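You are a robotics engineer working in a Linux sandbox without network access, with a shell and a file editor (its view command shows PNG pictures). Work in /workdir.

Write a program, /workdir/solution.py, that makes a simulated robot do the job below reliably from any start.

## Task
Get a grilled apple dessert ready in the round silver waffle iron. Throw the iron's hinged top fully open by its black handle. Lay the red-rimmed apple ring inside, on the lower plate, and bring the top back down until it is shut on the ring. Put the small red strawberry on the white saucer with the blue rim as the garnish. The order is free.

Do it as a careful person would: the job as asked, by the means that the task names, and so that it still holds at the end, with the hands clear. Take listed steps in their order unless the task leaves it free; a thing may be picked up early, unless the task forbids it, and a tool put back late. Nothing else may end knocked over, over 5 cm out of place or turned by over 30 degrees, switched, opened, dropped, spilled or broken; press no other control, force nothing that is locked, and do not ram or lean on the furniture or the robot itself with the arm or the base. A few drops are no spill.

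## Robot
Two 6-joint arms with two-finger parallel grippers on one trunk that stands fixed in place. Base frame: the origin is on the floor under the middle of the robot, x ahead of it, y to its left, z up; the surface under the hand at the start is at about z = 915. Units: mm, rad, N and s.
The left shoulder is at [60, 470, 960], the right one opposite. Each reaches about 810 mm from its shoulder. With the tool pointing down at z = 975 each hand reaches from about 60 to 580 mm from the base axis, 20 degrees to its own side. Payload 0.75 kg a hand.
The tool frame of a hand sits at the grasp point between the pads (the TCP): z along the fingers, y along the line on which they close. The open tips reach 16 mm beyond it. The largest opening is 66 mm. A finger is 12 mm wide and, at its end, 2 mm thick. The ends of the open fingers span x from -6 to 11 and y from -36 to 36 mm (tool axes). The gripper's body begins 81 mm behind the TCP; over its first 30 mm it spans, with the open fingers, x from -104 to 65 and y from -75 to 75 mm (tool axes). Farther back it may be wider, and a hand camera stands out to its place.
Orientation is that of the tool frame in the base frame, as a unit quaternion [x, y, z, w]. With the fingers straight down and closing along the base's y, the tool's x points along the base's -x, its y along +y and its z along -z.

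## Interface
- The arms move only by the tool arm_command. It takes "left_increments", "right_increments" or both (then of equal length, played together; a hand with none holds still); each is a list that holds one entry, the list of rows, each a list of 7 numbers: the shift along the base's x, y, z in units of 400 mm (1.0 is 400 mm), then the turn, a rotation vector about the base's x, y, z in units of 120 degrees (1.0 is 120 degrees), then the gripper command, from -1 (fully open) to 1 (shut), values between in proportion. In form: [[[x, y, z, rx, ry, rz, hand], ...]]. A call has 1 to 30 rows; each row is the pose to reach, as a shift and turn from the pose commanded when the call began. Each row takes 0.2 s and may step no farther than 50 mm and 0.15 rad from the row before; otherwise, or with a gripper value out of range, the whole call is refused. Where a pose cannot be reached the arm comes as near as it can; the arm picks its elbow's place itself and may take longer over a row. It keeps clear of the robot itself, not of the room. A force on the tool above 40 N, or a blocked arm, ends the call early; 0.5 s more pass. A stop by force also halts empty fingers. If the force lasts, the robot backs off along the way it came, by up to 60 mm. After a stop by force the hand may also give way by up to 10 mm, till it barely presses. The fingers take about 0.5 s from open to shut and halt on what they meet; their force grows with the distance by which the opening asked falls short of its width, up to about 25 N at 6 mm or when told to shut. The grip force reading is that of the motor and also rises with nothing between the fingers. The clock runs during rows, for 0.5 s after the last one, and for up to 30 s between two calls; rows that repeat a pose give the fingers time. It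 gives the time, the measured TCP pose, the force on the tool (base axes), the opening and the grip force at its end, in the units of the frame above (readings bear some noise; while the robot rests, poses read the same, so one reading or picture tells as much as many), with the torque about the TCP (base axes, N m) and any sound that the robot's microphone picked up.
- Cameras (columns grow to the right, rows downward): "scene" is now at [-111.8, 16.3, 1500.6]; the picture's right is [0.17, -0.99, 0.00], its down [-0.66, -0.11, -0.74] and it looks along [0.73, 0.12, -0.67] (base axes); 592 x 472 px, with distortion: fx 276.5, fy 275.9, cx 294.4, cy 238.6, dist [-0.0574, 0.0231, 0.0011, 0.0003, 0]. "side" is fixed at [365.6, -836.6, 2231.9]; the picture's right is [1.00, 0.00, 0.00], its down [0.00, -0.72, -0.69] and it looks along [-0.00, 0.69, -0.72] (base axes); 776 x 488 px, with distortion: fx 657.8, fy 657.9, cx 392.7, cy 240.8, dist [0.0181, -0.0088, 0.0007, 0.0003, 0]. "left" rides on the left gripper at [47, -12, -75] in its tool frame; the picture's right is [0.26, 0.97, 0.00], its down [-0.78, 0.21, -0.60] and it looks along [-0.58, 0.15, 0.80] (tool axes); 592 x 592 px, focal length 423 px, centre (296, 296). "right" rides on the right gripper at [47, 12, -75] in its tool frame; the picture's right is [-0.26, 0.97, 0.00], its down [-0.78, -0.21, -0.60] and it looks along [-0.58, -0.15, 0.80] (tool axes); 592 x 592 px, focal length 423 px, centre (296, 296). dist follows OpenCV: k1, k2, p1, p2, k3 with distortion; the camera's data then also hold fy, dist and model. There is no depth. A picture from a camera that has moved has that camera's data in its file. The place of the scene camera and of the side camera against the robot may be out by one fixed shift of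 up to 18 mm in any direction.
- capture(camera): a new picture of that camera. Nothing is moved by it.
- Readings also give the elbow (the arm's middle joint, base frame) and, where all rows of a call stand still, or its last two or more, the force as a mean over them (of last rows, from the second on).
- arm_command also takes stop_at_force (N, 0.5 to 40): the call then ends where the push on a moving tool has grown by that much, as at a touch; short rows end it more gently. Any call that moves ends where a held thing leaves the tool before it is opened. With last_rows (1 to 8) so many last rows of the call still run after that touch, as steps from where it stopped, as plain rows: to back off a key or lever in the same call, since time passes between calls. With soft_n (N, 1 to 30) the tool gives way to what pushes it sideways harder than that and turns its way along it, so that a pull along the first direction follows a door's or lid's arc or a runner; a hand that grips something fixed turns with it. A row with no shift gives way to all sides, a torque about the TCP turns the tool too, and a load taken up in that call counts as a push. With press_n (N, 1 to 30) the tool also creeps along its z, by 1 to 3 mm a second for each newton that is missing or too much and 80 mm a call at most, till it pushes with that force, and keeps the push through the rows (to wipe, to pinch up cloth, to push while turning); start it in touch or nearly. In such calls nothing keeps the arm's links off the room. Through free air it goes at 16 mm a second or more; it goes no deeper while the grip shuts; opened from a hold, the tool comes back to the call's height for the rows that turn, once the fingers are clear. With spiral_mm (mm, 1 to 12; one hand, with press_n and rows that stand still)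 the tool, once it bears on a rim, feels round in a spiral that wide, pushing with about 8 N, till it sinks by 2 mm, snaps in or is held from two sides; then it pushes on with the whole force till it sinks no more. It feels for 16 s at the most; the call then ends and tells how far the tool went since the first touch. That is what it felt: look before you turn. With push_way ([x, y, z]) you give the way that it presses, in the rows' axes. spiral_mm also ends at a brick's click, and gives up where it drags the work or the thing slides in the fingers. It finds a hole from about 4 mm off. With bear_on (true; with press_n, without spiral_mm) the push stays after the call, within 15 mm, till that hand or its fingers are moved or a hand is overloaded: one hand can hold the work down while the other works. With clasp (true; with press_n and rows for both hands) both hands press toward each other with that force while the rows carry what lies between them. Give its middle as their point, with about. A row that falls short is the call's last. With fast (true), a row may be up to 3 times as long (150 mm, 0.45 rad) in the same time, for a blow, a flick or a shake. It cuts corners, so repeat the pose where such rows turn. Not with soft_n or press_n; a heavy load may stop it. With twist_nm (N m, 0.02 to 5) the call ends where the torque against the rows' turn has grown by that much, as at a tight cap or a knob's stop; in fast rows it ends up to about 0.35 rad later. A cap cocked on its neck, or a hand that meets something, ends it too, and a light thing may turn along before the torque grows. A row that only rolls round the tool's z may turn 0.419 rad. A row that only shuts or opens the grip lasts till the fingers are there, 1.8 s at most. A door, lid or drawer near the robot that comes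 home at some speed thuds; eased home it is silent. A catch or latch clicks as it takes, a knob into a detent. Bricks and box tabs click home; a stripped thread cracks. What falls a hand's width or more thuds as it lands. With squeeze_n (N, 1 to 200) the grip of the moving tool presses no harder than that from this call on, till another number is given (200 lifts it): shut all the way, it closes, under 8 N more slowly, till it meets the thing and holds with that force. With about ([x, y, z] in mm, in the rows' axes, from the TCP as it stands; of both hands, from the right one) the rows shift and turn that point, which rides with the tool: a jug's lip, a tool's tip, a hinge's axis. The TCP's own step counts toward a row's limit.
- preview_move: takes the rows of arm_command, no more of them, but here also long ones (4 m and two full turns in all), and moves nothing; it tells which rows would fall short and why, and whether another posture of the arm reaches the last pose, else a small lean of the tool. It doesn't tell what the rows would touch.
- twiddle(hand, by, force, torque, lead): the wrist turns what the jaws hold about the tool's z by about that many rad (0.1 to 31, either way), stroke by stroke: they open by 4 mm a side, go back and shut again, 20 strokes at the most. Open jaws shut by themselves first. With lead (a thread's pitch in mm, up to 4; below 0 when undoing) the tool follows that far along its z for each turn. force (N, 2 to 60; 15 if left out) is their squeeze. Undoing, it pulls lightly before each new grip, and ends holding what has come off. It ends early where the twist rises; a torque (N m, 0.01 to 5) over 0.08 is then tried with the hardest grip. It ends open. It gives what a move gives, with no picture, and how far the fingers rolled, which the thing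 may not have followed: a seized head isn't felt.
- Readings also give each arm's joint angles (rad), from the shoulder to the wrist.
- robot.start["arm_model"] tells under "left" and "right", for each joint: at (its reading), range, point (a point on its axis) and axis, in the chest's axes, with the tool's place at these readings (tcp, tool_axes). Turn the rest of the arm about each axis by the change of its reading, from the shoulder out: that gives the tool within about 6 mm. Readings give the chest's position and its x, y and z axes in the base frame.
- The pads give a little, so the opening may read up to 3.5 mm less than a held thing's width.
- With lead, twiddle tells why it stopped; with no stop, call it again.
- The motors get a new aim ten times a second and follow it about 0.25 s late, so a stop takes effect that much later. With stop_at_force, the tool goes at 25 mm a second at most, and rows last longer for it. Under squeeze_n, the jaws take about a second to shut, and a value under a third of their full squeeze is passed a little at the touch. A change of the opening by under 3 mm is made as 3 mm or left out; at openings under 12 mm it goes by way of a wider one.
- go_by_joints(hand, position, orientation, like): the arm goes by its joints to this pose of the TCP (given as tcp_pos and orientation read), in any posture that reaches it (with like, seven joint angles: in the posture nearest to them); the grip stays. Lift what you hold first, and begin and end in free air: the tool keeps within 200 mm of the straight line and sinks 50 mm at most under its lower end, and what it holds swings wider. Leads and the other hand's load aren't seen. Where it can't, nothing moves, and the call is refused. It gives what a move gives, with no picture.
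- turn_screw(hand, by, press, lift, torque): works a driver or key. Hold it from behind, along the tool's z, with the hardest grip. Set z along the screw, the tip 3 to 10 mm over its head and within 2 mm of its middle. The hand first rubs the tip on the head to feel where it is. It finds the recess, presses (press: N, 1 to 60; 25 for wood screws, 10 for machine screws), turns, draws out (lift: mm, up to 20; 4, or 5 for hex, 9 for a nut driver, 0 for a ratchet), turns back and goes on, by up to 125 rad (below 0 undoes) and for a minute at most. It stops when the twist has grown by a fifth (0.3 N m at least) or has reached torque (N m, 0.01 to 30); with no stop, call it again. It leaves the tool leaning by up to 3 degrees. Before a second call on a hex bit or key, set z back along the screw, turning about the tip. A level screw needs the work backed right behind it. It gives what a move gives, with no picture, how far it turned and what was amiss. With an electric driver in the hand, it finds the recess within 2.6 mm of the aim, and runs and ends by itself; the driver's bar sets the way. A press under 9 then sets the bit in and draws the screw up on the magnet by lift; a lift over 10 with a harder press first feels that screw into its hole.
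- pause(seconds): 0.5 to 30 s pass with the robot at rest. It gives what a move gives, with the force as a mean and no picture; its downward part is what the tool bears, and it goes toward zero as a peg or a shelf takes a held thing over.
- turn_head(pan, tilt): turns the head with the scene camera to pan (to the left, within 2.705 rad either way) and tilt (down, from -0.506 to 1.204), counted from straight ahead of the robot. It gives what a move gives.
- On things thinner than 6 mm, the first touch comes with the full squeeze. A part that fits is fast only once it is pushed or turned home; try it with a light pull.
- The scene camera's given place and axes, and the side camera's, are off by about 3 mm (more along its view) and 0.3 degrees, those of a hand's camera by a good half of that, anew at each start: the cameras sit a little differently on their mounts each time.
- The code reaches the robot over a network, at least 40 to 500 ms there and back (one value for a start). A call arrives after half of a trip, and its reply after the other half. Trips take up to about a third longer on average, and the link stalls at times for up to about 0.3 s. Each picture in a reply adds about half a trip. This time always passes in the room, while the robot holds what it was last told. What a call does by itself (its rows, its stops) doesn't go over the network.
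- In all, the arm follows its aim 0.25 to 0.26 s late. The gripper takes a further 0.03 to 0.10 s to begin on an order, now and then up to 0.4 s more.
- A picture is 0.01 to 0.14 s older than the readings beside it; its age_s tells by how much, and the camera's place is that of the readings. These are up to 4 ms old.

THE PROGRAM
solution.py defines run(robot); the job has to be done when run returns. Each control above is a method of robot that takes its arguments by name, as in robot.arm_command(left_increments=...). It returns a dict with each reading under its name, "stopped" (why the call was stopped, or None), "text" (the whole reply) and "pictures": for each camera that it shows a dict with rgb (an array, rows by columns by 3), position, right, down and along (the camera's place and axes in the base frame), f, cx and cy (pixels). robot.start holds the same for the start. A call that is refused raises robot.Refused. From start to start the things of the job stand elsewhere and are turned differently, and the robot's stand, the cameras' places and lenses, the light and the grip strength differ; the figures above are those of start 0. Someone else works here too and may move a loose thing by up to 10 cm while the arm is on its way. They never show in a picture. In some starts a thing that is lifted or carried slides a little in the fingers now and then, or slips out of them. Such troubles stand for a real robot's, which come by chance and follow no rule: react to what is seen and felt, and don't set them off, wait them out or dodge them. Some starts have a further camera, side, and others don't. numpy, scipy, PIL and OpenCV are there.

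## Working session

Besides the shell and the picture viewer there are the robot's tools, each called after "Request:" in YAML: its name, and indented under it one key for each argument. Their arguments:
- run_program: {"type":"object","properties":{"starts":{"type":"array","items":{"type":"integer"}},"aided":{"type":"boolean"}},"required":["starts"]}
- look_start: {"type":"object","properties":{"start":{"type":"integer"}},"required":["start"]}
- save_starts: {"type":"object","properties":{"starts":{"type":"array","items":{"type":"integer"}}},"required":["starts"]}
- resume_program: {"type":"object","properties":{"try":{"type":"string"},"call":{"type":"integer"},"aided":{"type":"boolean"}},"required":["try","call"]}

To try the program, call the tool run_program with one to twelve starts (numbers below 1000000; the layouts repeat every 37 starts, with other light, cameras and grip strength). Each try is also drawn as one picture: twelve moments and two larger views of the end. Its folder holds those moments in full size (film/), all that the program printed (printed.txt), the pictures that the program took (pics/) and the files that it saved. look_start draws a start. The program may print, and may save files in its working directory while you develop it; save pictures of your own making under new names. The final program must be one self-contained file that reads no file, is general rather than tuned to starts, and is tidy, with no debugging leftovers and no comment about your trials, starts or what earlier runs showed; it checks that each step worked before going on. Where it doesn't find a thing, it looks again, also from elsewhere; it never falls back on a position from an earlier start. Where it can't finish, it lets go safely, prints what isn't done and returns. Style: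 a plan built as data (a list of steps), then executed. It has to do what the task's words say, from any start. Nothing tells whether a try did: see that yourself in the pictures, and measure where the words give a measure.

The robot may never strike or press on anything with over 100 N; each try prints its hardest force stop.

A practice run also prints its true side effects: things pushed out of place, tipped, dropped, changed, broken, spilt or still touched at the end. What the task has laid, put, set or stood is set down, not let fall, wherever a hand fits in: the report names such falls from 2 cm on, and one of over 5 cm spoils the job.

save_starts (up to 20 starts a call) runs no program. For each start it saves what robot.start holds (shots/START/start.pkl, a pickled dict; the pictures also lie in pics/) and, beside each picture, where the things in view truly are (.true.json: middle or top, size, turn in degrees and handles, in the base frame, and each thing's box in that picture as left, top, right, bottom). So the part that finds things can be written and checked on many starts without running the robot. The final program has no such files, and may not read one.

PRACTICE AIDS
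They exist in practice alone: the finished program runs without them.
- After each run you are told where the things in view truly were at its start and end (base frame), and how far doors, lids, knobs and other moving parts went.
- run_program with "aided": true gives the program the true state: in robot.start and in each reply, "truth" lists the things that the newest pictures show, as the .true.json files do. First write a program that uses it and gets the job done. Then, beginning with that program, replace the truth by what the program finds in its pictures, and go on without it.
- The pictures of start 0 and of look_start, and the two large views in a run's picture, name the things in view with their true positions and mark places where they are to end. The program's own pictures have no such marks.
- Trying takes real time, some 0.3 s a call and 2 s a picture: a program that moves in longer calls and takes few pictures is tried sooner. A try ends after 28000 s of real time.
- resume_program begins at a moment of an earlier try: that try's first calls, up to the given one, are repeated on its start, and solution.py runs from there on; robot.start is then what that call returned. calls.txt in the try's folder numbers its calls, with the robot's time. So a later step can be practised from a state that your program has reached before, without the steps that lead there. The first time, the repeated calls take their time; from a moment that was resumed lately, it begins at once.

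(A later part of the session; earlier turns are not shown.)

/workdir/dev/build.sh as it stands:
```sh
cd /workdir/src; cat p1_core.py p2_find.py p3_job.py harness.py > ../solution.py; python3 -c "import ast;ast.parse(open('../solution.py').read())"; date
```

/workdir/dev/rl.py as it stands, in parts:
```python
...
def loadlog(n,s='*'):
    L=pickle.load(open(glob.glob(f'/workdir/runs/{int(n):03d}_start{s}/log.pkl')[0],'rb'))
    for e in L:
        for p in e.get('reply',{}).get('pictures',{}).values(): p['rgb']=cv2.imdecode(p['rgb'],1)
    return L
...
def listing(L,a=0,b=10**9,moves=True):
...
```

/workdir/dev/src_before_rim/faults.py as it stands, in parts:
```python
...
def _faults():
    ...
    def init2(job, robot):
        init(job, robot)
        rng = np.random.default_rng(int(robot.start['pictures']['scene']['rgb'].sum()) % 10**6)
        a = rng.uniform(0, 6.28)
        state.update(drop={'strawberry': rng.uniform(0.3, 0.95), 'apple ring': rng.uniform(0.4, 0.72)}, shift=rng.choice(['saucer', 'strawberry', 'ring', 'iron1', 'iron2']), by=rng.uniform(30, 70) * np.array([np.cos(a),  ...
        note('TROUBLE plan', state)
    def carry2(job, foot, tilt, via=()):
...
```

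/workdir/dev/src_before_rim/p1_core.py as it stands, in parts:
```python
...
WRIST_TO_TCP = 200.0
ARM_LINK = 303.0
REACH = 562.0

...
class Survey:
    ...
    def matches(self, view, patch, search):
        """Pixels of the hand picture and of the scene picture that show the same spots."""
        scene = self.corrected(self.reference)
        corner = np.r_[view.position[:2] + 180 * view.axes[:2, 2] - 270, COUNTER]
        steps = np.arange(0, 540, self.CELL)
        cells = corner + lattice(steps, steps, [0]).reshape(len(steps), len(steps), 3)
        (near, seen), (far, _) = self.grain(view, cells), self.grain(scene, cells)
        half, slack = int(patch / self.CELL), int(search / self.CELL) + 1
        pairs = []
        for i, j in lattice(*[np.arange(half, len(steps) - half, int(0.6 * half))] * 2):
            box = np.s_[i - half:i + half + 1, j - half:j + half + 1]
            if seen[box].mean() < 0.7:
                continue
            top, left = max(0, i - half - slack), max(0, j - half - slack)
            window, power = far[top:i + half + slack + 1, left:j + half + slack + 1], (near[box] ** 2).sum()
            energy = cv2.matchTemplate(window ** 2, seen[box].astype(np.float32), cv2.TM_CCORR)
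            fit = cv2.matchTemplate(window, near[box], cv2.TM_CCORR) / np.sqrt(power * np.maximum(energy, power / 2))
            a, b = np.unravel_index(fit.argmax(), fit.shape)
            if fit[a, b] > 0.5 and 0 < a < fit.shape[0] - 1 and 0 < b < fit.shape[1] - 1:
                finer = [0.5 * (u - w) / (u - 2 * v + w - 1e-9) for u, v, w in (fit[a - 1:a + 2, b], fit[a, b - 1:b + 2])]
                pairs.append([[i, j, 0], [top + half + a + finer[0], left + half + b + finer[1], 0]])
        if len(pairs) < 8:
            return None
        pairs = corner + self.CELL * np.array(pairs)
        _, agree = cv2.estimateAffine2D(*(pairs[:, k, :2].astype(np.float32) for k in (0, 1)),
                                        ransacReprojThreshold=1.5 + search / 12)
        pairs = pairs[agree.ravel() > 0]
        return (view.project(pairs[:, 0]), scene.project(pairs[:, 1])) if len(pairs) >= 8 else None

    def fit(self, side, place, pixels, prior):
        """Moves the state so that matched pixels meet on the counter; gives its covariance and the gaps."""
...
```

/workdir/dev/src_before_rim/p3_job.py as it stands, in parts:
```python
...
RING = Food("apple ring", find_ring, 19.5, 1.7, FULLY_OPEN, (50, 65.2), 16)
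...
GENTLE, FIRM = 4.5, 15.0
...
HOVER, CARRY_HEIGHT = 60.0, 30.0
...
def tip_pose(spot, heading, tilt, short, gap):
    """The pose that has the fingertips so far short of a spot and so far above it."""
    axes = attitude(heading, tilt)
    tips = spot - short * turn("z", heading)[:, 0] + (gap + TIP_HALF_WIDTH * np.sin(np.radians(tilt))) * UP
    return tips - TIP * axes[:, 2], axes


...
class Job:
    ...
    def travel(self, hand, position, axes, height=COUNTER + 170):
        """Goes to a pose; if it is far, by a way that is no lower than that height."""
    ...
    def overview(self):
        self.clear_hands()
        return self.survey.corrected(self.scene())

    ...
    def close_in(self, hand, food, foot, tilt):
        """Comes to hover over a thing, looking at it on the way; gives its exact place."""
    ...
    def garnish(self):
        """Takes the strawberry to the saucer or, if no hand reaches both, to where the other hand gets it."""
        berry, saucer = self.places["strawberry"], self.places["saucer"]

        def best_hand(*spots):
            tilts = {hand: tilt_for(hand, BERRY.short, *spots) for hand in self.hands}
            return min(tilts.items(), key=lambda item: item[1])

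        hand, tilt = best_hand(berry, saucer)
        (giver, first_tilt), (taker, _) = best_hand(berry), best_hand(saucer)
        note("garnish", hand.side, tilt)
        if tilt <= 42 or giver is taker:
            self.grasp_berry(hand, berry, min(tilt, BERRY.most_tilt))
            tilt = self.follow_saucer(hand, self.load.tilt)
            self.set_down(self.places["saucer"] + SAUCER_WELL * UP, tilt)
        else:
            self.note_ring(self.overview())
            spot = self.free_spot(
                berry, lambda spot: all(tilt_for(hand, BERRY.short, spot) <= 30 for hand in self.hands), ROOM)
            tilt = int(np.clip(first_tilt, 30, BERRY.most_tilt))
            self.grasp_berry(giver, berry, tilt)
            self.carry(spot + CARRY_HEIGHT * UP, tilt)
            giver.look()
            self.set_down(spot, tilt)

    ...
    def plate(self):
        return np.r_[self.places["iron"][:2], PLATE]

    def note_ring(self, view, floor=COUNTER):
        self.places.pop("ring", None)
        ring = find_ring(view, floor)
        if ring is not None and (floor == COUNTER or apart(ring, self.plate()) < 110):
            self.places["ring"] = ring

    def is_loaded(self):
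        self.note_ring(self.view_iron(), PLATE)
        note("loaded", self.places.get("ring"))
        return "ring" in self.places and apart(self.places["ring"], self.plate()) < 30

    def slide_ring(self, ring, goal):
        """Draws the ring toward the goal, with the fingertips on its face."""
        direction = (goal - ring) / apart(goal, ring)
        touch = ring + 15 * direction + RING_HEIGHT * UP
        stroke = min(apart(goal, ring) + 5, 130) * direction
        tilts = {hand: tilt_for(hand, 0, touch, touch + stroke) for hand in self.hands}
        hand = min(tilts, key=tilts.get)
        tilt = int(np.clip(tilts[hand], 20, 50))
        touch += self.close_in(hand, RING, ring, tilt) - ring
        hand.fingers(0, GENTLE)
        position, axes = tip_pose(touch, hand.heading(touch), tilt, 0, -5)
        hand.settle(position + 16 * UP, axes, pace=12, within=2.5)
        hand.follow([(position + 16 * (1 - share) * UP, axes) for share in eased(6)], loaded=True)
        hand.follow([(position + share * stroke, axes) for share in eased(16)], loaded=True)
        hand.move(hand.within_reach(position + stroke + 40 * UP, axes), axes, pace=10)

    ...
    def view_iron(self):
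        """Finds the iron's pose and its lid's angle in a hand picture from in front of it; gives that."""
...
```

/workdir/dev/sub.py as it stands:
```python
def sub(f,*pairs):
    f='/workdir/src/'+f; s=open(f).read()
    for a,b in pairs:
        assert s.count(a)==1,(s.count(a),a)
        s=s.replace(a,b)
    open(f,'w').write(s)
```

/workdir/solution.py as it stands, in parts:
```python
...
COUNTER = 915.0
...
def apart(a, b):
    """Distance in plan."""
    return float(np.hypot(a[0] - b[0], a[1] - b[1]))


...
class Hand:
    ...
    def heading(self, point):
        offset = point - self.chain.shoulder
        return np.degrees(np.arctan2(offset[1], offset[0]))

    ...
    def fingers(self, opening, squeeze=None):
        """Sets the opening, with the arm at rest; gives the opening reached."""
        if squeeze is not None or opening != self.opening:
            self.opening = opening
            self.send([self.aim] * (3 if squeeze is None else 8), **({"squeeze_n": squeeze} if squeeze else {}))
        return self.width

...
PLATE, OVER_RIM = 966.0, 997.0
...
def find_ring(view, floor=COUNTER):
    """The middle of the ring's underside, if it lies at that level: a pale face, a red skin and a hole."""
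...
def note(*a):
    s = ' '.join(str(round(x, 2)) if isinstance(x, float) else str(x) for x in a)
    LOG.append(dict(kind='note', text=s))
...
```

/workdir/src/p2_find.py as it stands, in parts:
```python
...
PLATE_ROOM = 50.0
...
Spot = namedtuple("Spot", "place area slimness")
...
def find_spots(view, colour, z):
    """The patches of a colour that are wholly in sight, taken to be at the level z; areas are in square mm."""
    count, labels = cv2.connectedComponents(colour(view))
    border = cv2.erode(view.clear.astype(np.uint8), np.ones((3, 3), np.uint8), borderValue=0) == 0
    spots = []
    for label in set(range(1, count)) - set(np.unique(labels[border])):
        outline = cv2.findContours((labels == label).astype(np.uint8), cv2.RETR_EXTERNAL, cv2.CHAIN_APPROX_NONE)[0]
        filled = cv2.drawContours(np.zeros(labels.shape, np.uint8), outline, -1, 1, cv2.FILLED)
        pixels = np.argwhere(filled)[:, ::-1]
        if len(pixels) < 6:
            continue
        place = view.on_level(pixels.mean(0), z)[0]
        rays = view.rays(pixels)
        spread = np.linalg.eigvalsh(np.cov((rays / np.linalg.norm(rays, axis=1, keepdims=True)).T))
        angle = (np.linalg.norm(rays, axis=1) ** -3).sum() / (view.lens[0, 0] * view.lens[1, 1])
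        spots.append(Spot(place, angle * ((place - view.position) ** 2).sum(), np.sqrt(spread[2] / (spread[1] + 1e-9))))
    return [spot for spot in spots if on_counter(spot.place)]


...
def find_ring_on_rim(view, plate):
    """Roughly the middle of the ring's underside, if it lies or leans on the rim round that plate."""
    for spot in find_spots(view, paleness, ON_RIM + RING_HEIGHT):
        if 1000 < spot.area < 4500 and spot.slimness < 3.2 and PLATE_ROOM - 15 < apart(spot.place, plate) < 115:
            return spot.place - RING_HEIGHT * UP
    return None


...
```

```bash
cd /workdir/dev; cat > e.py <<'EOF'
from sub import sub
sub('p3_job.py',
('''    def note_ring(self, view, floor=COUNTER):
        self.places.pop("ring", None)
        ring = find_ring(view, floor)
        if ring is not None and (floor == COUNTER or apart(ring, self.plate()) < 110):
            self.places["ring"] = ring

    def is_loaded(self):
        self.note_ring(self.view_iron(), PLATE)
        note("loaded", self.places.get("ring"))
        return "ring" in self.places and apart(self.places["ring"], self.plate()) < 30
''','''    def note_ring(self, ring):
        self.places.pop("ring", None)
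        if ring is not None:
            self.places["ring"] = ring

    def is_loaded(self):
        """Whether the ring lies about the middle of the plate; its place is kept only if that is in the iron."""
        view = self.view_iron()
        ring = find_ring(view, PLATE)
        if ring is None or apart(ring, self.plate()) > PLATE_ROOM:
            ring = find_ring_on_rim(view, self.plate())
        self.note_ring(ring)
        note("loaded", self.places.get("ring"))
        return ring is not None and apart(ring, self.plate()) < 30
'''),
('self.note_ring(self.overview())','self.note_ring(find_ring(self.overview()))'),
('''        touch += self.close_in(hand, RING, ring, tilt) - ring
        hand.fingers(0, GENTLE)
        position, axes = tip_pose(touch, hand.heading(touch), tilt, 0, -5)
''','''        if ring[2] <= PLATE:
            touch += self.close_in(hand, RING, ring, tilt) - ring
        position, axes = tip_pose(touch, hand.heading(touch), tilt, 0, -5)
        self.travel(hand, position - HOVER * axes[:, 2], axes)
        hand.fingers(0, GENTLE)
'''),
)
s=open('../src/faults.py').read()
s=s.replace("        note('TROUBLE plan', state)","        state['drop'].pop('strawberry'); state['shift'] = None\n        note('TROUBLE plan', state)")
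open('../src/faults_ring.py','w').write(s)
EOF
python3 e.py; sh build.sh; cat ../src/faults_ring.py >> ../solution.py
```

```text
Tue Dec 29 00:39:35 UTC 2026
```

Request:
run_program:
  starts: [46,61]
  aided: true

```text
start 46: the program ran to its end; ended at 323 s after 147 calls; force stops 0; side effects: none; picture: runs/017_start46/film.png
truly, at the start (base frame, mm): waffle iron lid middle [543.0, 260.0, 1001.0], turned to -0.0 degrees (shut 0.0, open 100.0); apple ring middle [447.0, 89.0, 919.0], turned -150.0 degrees; hulled strawberry middle [492.0, -48.0, 930.0], turned -13.0 degrees; china saucer middle [437.0, -241.0, 927.0], turned -88.0 degrees; waffle iron power button middle [421.0, 282.0, 940.0], slid to -0.0 (shut 0.0, open 3.0); corn cup middle [587.0, -491.0, 953.0], turned -140.0 degrees; waffle iron middle [553.0, 260.0, 957.0], turned -90.0 degrees; spice drawer middle [490.0, -575.0, 777.0], slid to 0.0 (shut 0.0, open 384.0); frother start button middle [606.0, -710.0, 946.0], slid to -0.0 (shut 0.0, open 3.0); popper power button middle [654.0, -258.0, 984.0], slid to -0.0 (shut 0.0, open 3.0)
truly, at the end (base frame, mm): waffle iron lid middle [543.0, 260.0, 1001.0], turned to -0.0 degrees (shut 0.0, open 100.0); apple ring middle [556.0, 252.0, 970.0], turned -154.0 degrees; hulled strawberry middle [440.0, -238.0, 939.0], turned -26.0 degrees; china saucer middle [437.0, -241.0, 927.0], turned -88.0 degrees; waffle iron power button middle [421.0, 282.0, 940.0], slid to -0.0 (shut 0.0, open 3.0); corn cup middle [587.0, -491.0, 953.0], turned -140.0 degrees
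truly, parts that move: waffle iron lid turns from 0 (shut) to 100 (open) degrees: -0 at the start, -0 to 100 on the way, -0 at the end; waffle iron power button slides from 0 (shut) to 3 (open) mm: -0 at the start, -0 to -0 on the way, -0 at the end; spice drawer slides from 0 (shut) to 384 (open) mm: 0 at the start, 0 to 0 on the way, 0 at the end; frother start button slides from 0 (shut) to 3 (open) mm: -0 at the start, -0 to -0 on the way, -0 at the end; popper power button slides from 0 (shut) to 3 (open) mm: -0 at the start, -0 to -0 on the way, -0 at the end; popper hood turns from 0 (shut) to 110 (open) degrees: -0 at the start, -0 to -0 on the way, -0 at the end; candle drawer slides from 0 (shut) to 384 (open) mm: 0 at the start, 0 to 0 on the way, 0 at the end
To lay the ring on the plate: injected drop
While getting clear: the apple ring isn't in the fingers
The dessert is ready.

start 61: the program ran to its end; ended at 333 s after 152 calls; force stops 0; side effects: none; picture: runs/017_start61/film.png
truly, at the start (base frame, mm): waffle iron lid middle [543.0, 310.0, 1001.0], turned to -0.0 degrees (shut 0.0, open 100.0); apple ring middle [503.0, 95.0, 919.0], turned 176.0 degrees; hulled strawberry middle [416.0, 33.0, 930.0], turned -98.0 degrees; china saucer middle [476.0, -145.0, 927.0], turned -83.0 degrees; waffle iron power button middle [421.0, 332.0, 940.0], slid to -0.0 (shut 0.0, open 3.0); corn cup middle [587.0, -441.0, 953.0], turned -140.0 degrees; waffle iron middle [553.0, 310.0, 957.0], turned -90.0 degrees; frother start button middle [606.0, -660.0, 946.0], slid to -0.0 (shut 0.0, open 3.0); spice drawer middle [490.0, -525.0, 777.0], slid to 0.0 (shut 0.0, open 384.0)
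truly, at the end (base frame, mm): waffle iron lid middle [543.0, 310.0, 1001.0], turned to -0.0 degrees (shut 0.0, open 100.0); apple ring middle [555.0, 312.0, 970.0], turned -148.0 degrees; hulled strawberry middle [475.0, -146.0, 939.0], turned -115.0 degrees; china saucer middle [476.0, -145.0, 927.0], turned -83.0 degrees; waffle iron power button middle [421.0, 332.0, 940.0], slid to -0.0 (shut 0.0, open 3.0)
truly, parts that move: waffle iron lid turns from 0 (shut) to 100 (open) degrees: -0 at the start, -0 to 100 on the way, -0 at the end; waffle iron power button slides from 0 (shut) to 3 (open) mm: -0 at the start, -0 to -0 on the way, -0 at the end; frother start button slides from 0 (shut) to 3 (open) mm: -0 at the start, -0 to -0 on the way, -0 at the end; spice drawer slides from 0 (shut) to 384 (open) mm: 0 at the start, 0 to 0 on the way, 0 at the end; popper power button slides from 0 (shut) to 3 (open) mm: -0 at the start, -0 to -0 on the way, -0 at the end; candle drawer slides from 0 (shut) to 384 (open) mm: 0 at the start, 0 to 0 on the way, 0 at the end; popper hood turns from 0 (shut) to 110 (open) degrees: -0 at the start, -0 to -0 on the way, -0 at the end
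To lay the ring on the plate: injected drop
While getting clear: the apple ring isn't in the fingers
The dessert is ready.
```

```bash
cd /workdir/dev; python3 rep.py 17 '*' ; python3 - <<'EOF'
from rl import *
for s in (46,61):
    L=loadlog(17,s)
    i=[k for k,e in enumerate(L) if e['kind']=='note' and 'injected' in e['text']][0]
    listing(L,i+5,i+32)
    print()
EOF
```

```text
017_start46 F29 irontilt1 drops[('h', 0, 0, 0)] looks[3, 17] bar [17.8, 17.8, 15.5, 14.2, 0.0, 0.0, 0.0, 0.0, 0.0, 17.8, 17.8, 17.8, 17.8]
    1:TROUBLE plan {'drop': {'apple ring': 0.6} 'shift': None 'by': 57.3 -32.5 0. } | 10:garnish right 18 | 47:button 1.1 143.2 | 63:angle 89.8 0.1 -1.1 0.5 | 73:angle 99.9 0.4 -2.2 1.1 | 96:trial -54 52.8 52.8 | 108:trial -36 53.1 53.1 | 118:trial -45 54.1 54.1 | 129:trial -27 58.7 58.7 | 135:TROUBLE drop at 472.1 216.4 1015.  | 138:TROUBLE injected drop | 167:angle 99.4 -0.3 -1.5 -0.4
017_start61 F26 irontilt1 drops[('h', 0, 0, 0), ('a', 0, 0, 0)] looks[3, 20] bar [17.8, 17.8, 17.8, 14.9, 17.8, 17.8, 17.8, 17.8]
    1:TROUBLE plan {'drop': {'apple ring': 0.5} 'shift': None 'by': -8.7 63.6 0. } | 10:garnish right 22 | 42:button 1.0 187.1 | 57:angle 90.2 0.2 0.8 0.7 | 67:angle 100.2 -0. 0.3 0.8 | 89:trial -49 54.8 54.8 | 99:trial -31 59.1 59.1 | 107:TROUBLE drop at 494.4 216.9 1016.9 | 110:TROUBLE injected drop | 152:trial -48 59.1 59.1 | 159:lid shows 50 50 | 177:angle 99.5 -0.3 -1.3 -0.5
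143 pic left look True [ 0.7  0.3 -0.3 -0.  -0.  -0.1] lid 100.0 I[552,260,957] R[504,215,982]t21 B[440,-238,939] S[437,-241,927]
144 # iron [array([550.1, 260.5,   0.2]), np.float64(99.1111111111111)] [0.06, 0.76]
145 # loaded [493.9 215.3 981. ]
146 l  [ 483.  237. 1085.] err [-1.   2.2  0.3] F [-17.   8. -10.] w 65.7 
147 l  [ 483.  237. 1054.] err [0.2 1.1 4.9] F [ 20. -11.   8.] w 65.7 
148 l w 0.0 8.2 
149 l  [ 501.  227. 1014.] err [-0.5  0.1 -0.4] F [ 2. -0.  6.] w 0.0 
150 l L [501. 227. 998.] err [0.7 0.  0.7] F [1. 0. 8.] w 0.0 
151 l L [561. 276. 982.] err [-1.2 -4.2  7.3] F [-21.   4.   2.] w 0.0 
152 l  [ 561.  276. 1022.] err [ 1.4  0.6 -3.8] F [-22.   7.  -9.] w 0.0 
153 l  [ 560.  277. 1085.] err [-0.4  0.9 -3.6] F [-25.   9. -12.] w 0.0 
154 l  [ 305.  220. 1185.] err [-0.1  1.1  4. ] F [ 1. -0. -9.] w 0.0 
155 l w 65.7 0.0 
156 pic left look True [ 0.   0.   0.2 -0.  -0.   0. ] lid 100.0 I[552,260,957] R[556,252,970] B[440,-238,939] S[437,-241,927]
157 # iron [array([550. , 260.5,   0.2]), np.float64(99.33333333333333)] [0.07, 0.76]
158 # loaded [549.6 252.2 966. ]
159 l  [ 305.  220. 1185.] err [-1.8 -0.   4.6] F [ 10. -15.  15.] w 65.7 
160 pic left look True [ 0.1  0.1 -0.1 -0.  -0.  -0. ] lid 100.0 I[552,260,957] R[556,252,970] B[440,-238,939] S[437,-241,927]
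161 # iron [array([550. , 260.4,   0.2]), np.float64(99.11111111111111)] [0.07, 0.76]
162 l w 31.7 0.0 
163 l  [ 557.  266. 1249.] err [ 3.  -0.4 -3.6] F [ 1. -3.  6.] w 31.7 
164 l  [ 661.  262. 1245.] err [ 1.   1.5 -2.7] F [-20.   9.  -6.] w 31.7 
165 pic left look False [0. 0. 0. 0. 0. 0.] lid 100.0 I[552,260,957] R[556,252,970] B[440,-238,939] S[437,-241,927]
166 # bar [ 705.3  259.5 1242.3] 0.70165247
167 # angle 99.4 [-0.3 -1.5 -0.4]
168 l  [ 698.  260. 1243.] err [ 0.8  0.3 -2.5] F [-21.  10.  -7.] w 31.7 
169 l w 17.8 12.5 
170 l L [ 499.  260. 1197.] err [-0.   1.2  4.6] F [ 13. -12.   5.] w 17.8 

115 pic left look True [ 0.1 -0.5  0.2  0.  -0.  -0.1] lid 100.0 I[553,310,957] R[519,151,919]t180 B[475,-146,939] S[476,-145,927]
116 # iron [array([552.7, 313.7,   0.2]), np.float64(99.33333333333333)] [0.08, 0.75]
117 # loaded None
118 l  [ 220.  540. 1180.] err [1.1 0.7 4.1] F [ -6.  -4. -12.] w 66.0 
119 pic scene  lid 100.0 R[519,151,919]t180 B[475,-146,939] S[476,-145,927]
120 # search ring [515.7 154.  915. ]
121 l  [ 453.  197. 1075.] err [ 0.1  1.9 -1.5] F [-13.   9.  -6.] w 66.0 
122 pic left look True [-0.4 -0.3 -0.   0.   0.   0.1] lid 100.0 I[553,310,957] R[519,151,919]t180 B[475,-146,939] S[476,-145,927]
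123 # close in [516.  153.9 915. ]
124 l  [479. 180. 990.] err [-1.  -0.9 -2.5] F [-1.  2.  4.] w 66.0 
125 pic left look True [ 0.1  0.5  0.  -0.  -0.  -0. ] lid 100.0 I[553,310,957] R[519,151,919]t180 B[475,-146,939] S[476,-145,927]
126 # close in [516. 154. 915.]
127 l  [489. 156. 991.] err [ 0.   0.6 -1. ] F [-14.  12.  -6.] w 66.0 
128 l w 0.0 0.0 
129 l  [505. 144. 951.] err [-1.3 -1.  -0.2] F [-16.  10.   0.] w 0.0 
130 l L [505. 144. 935.] err [ 0.4 -1.1  3.9] F [ 8. -6. 16.] w 0.0 
131 l L [487. 105. 935.] err [3.2 2.1 4.9] F [-14.  13.   0.] w 0.0 
132 l  [487. 105. 975.] err [ 0.7 -0.1 -0.8] F [ 2. -0. -8.] w 0.0 
133 l  [ 467.  123. 1085.] err [-0.3 -0.5  2.2] F [ 1. -1. -8.] w 0.0 
134 l  [ 220.  540. 1180.] err [-0.  -0.4  3.5] F [ -4.  -3. -12.] w 0.0 
135 pic scene  lid 100.0 R[505,114,919]t180 B[475,-146,939] S[476,-145,927]
136 # search ring [501.8 117.5 915. ]
137 l w 65.7 0.0 
138 l  [ 454.  156. 1080.] err [0.6 0.8 0.1] F [-18.  14. -12.] w 65.7 
139 pic left look True [-0.2 -0.2  0.1  0.   0.1  0. ] lid 100.0 I[553,310,957] R[505,114,919]t180 B[475,-146,939] S[476,-145,927]
140 # close in [502.7 117.4 915. ]
141 l  [475. 139. 992.] err [-1.2  0.5  0.8] F [ 2. -1.  6.] w 65.7 
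142 pic left look True [ 0.3  0.3 -0.2 -0.  -0.  -0. ] lid 100.0 I[553,310,957] R[505,114,919]t180 B[475,-146,939] S[476,-145,927]
```

```bash
cd /workdir/dev; cat > final.py <<'EOF'
import re,ast,builtins
src=''.join(open(f'/workdir/src/{f}.py').read() for f in ('p1_core','p2_find','p3_job'))
lines=[l for l in src.split('\n') if not re.match(r'\s*(note\(|peek\(|\w+\.score = )',l)]
src='\n'.join(lines).rstrip()+'\n'
tree=ast.parse(src)
open('/workdir/solution.py','w').write(src)
defined=set(); used=set(); attrs_def=set(); attrs_used=set()
for n in ast.walk(tree):
    if isinstance(n,ast.Name): (used if isinstance(n.ctx,ast.Load) else defined).add(n.id)
    elif isinstance(n,(ast.FunctionDef,ast.ClassDef)): defined.add(n.name)
    elif isinstance(n,ast.arg): defined.add(n.arg)
    elif isinstance(n,ast.alias): defined.add((n.asname or n.name).split('.')[0])
    elif isinstance(n,ast.ExceptHandler) and n.name: defined.add(n.name)
    elif isinstance(n,ast.Attribute): (attrs_used if isinstance(n.ctx,ast.Load) else attrs_def).add(n.attr)
print('undefined',used-defined-set(dir(builtins)))
print('unused',sorted(defined-used-attrs_used))
print('attrs set, never read',attrs_def-attrs_used)
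print(len(lines),'lines; longest',max(map(len,lines)), [i+1 for i,l in enumerate(lines) if len(l)>120])
EOF
python3 final.py; grep -n "score\b" ../solution.py | grep "\.score"; grep -n "open(\|truth\|pickle" ../solution.py
```

```text
undefined set()
unused ['ARM_LINK', '_', '__init__', 'run']
attrs set, never read set()
1276 lines; longest 122 [264]
1058:    def is_open(self):
```

```bash
cd /workdir/dev; cat > e.py <<'EOF'
from sub import sub
sub('p1_core.py',('ARM_LINK = 303.0\n',''),
('''                finer = [0.5 * (u - w) / (u - 2 * v + w - 1e-9) for u, v, w in (fit[a - 1:a + 2, b], fit[a, b - 1:b + 2])]
''','''                cuts = fit[a - 1:a + 2, b], fit[a, b - 1:b + 2]
                finer = [0.5 * (u - w) / (u - 2 * v + w - 1e-9) for u, v, w in cuts]
'''))
sub('p2_find.py',('''        spots.append(Spot(place, angle * ((place - view.position) ** 2).sum(), np.sqrt(spread[2] / (spread[1] + 1e-9))))
''','''        area = angle * ((place - view.position) ** 2).sum()
        spots.append(Spot(place, area, np.sqrt(spread[2] / (spread[1] + 1e-9))))
'''))
EOF
python3 e.py; python3 final.py; cp ../solution.py final_v1.py
```

```text
undefined set()
unused ['_', '__init__', 'run']
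attrs set, never read set()
1277 lines; longest 120 []
```

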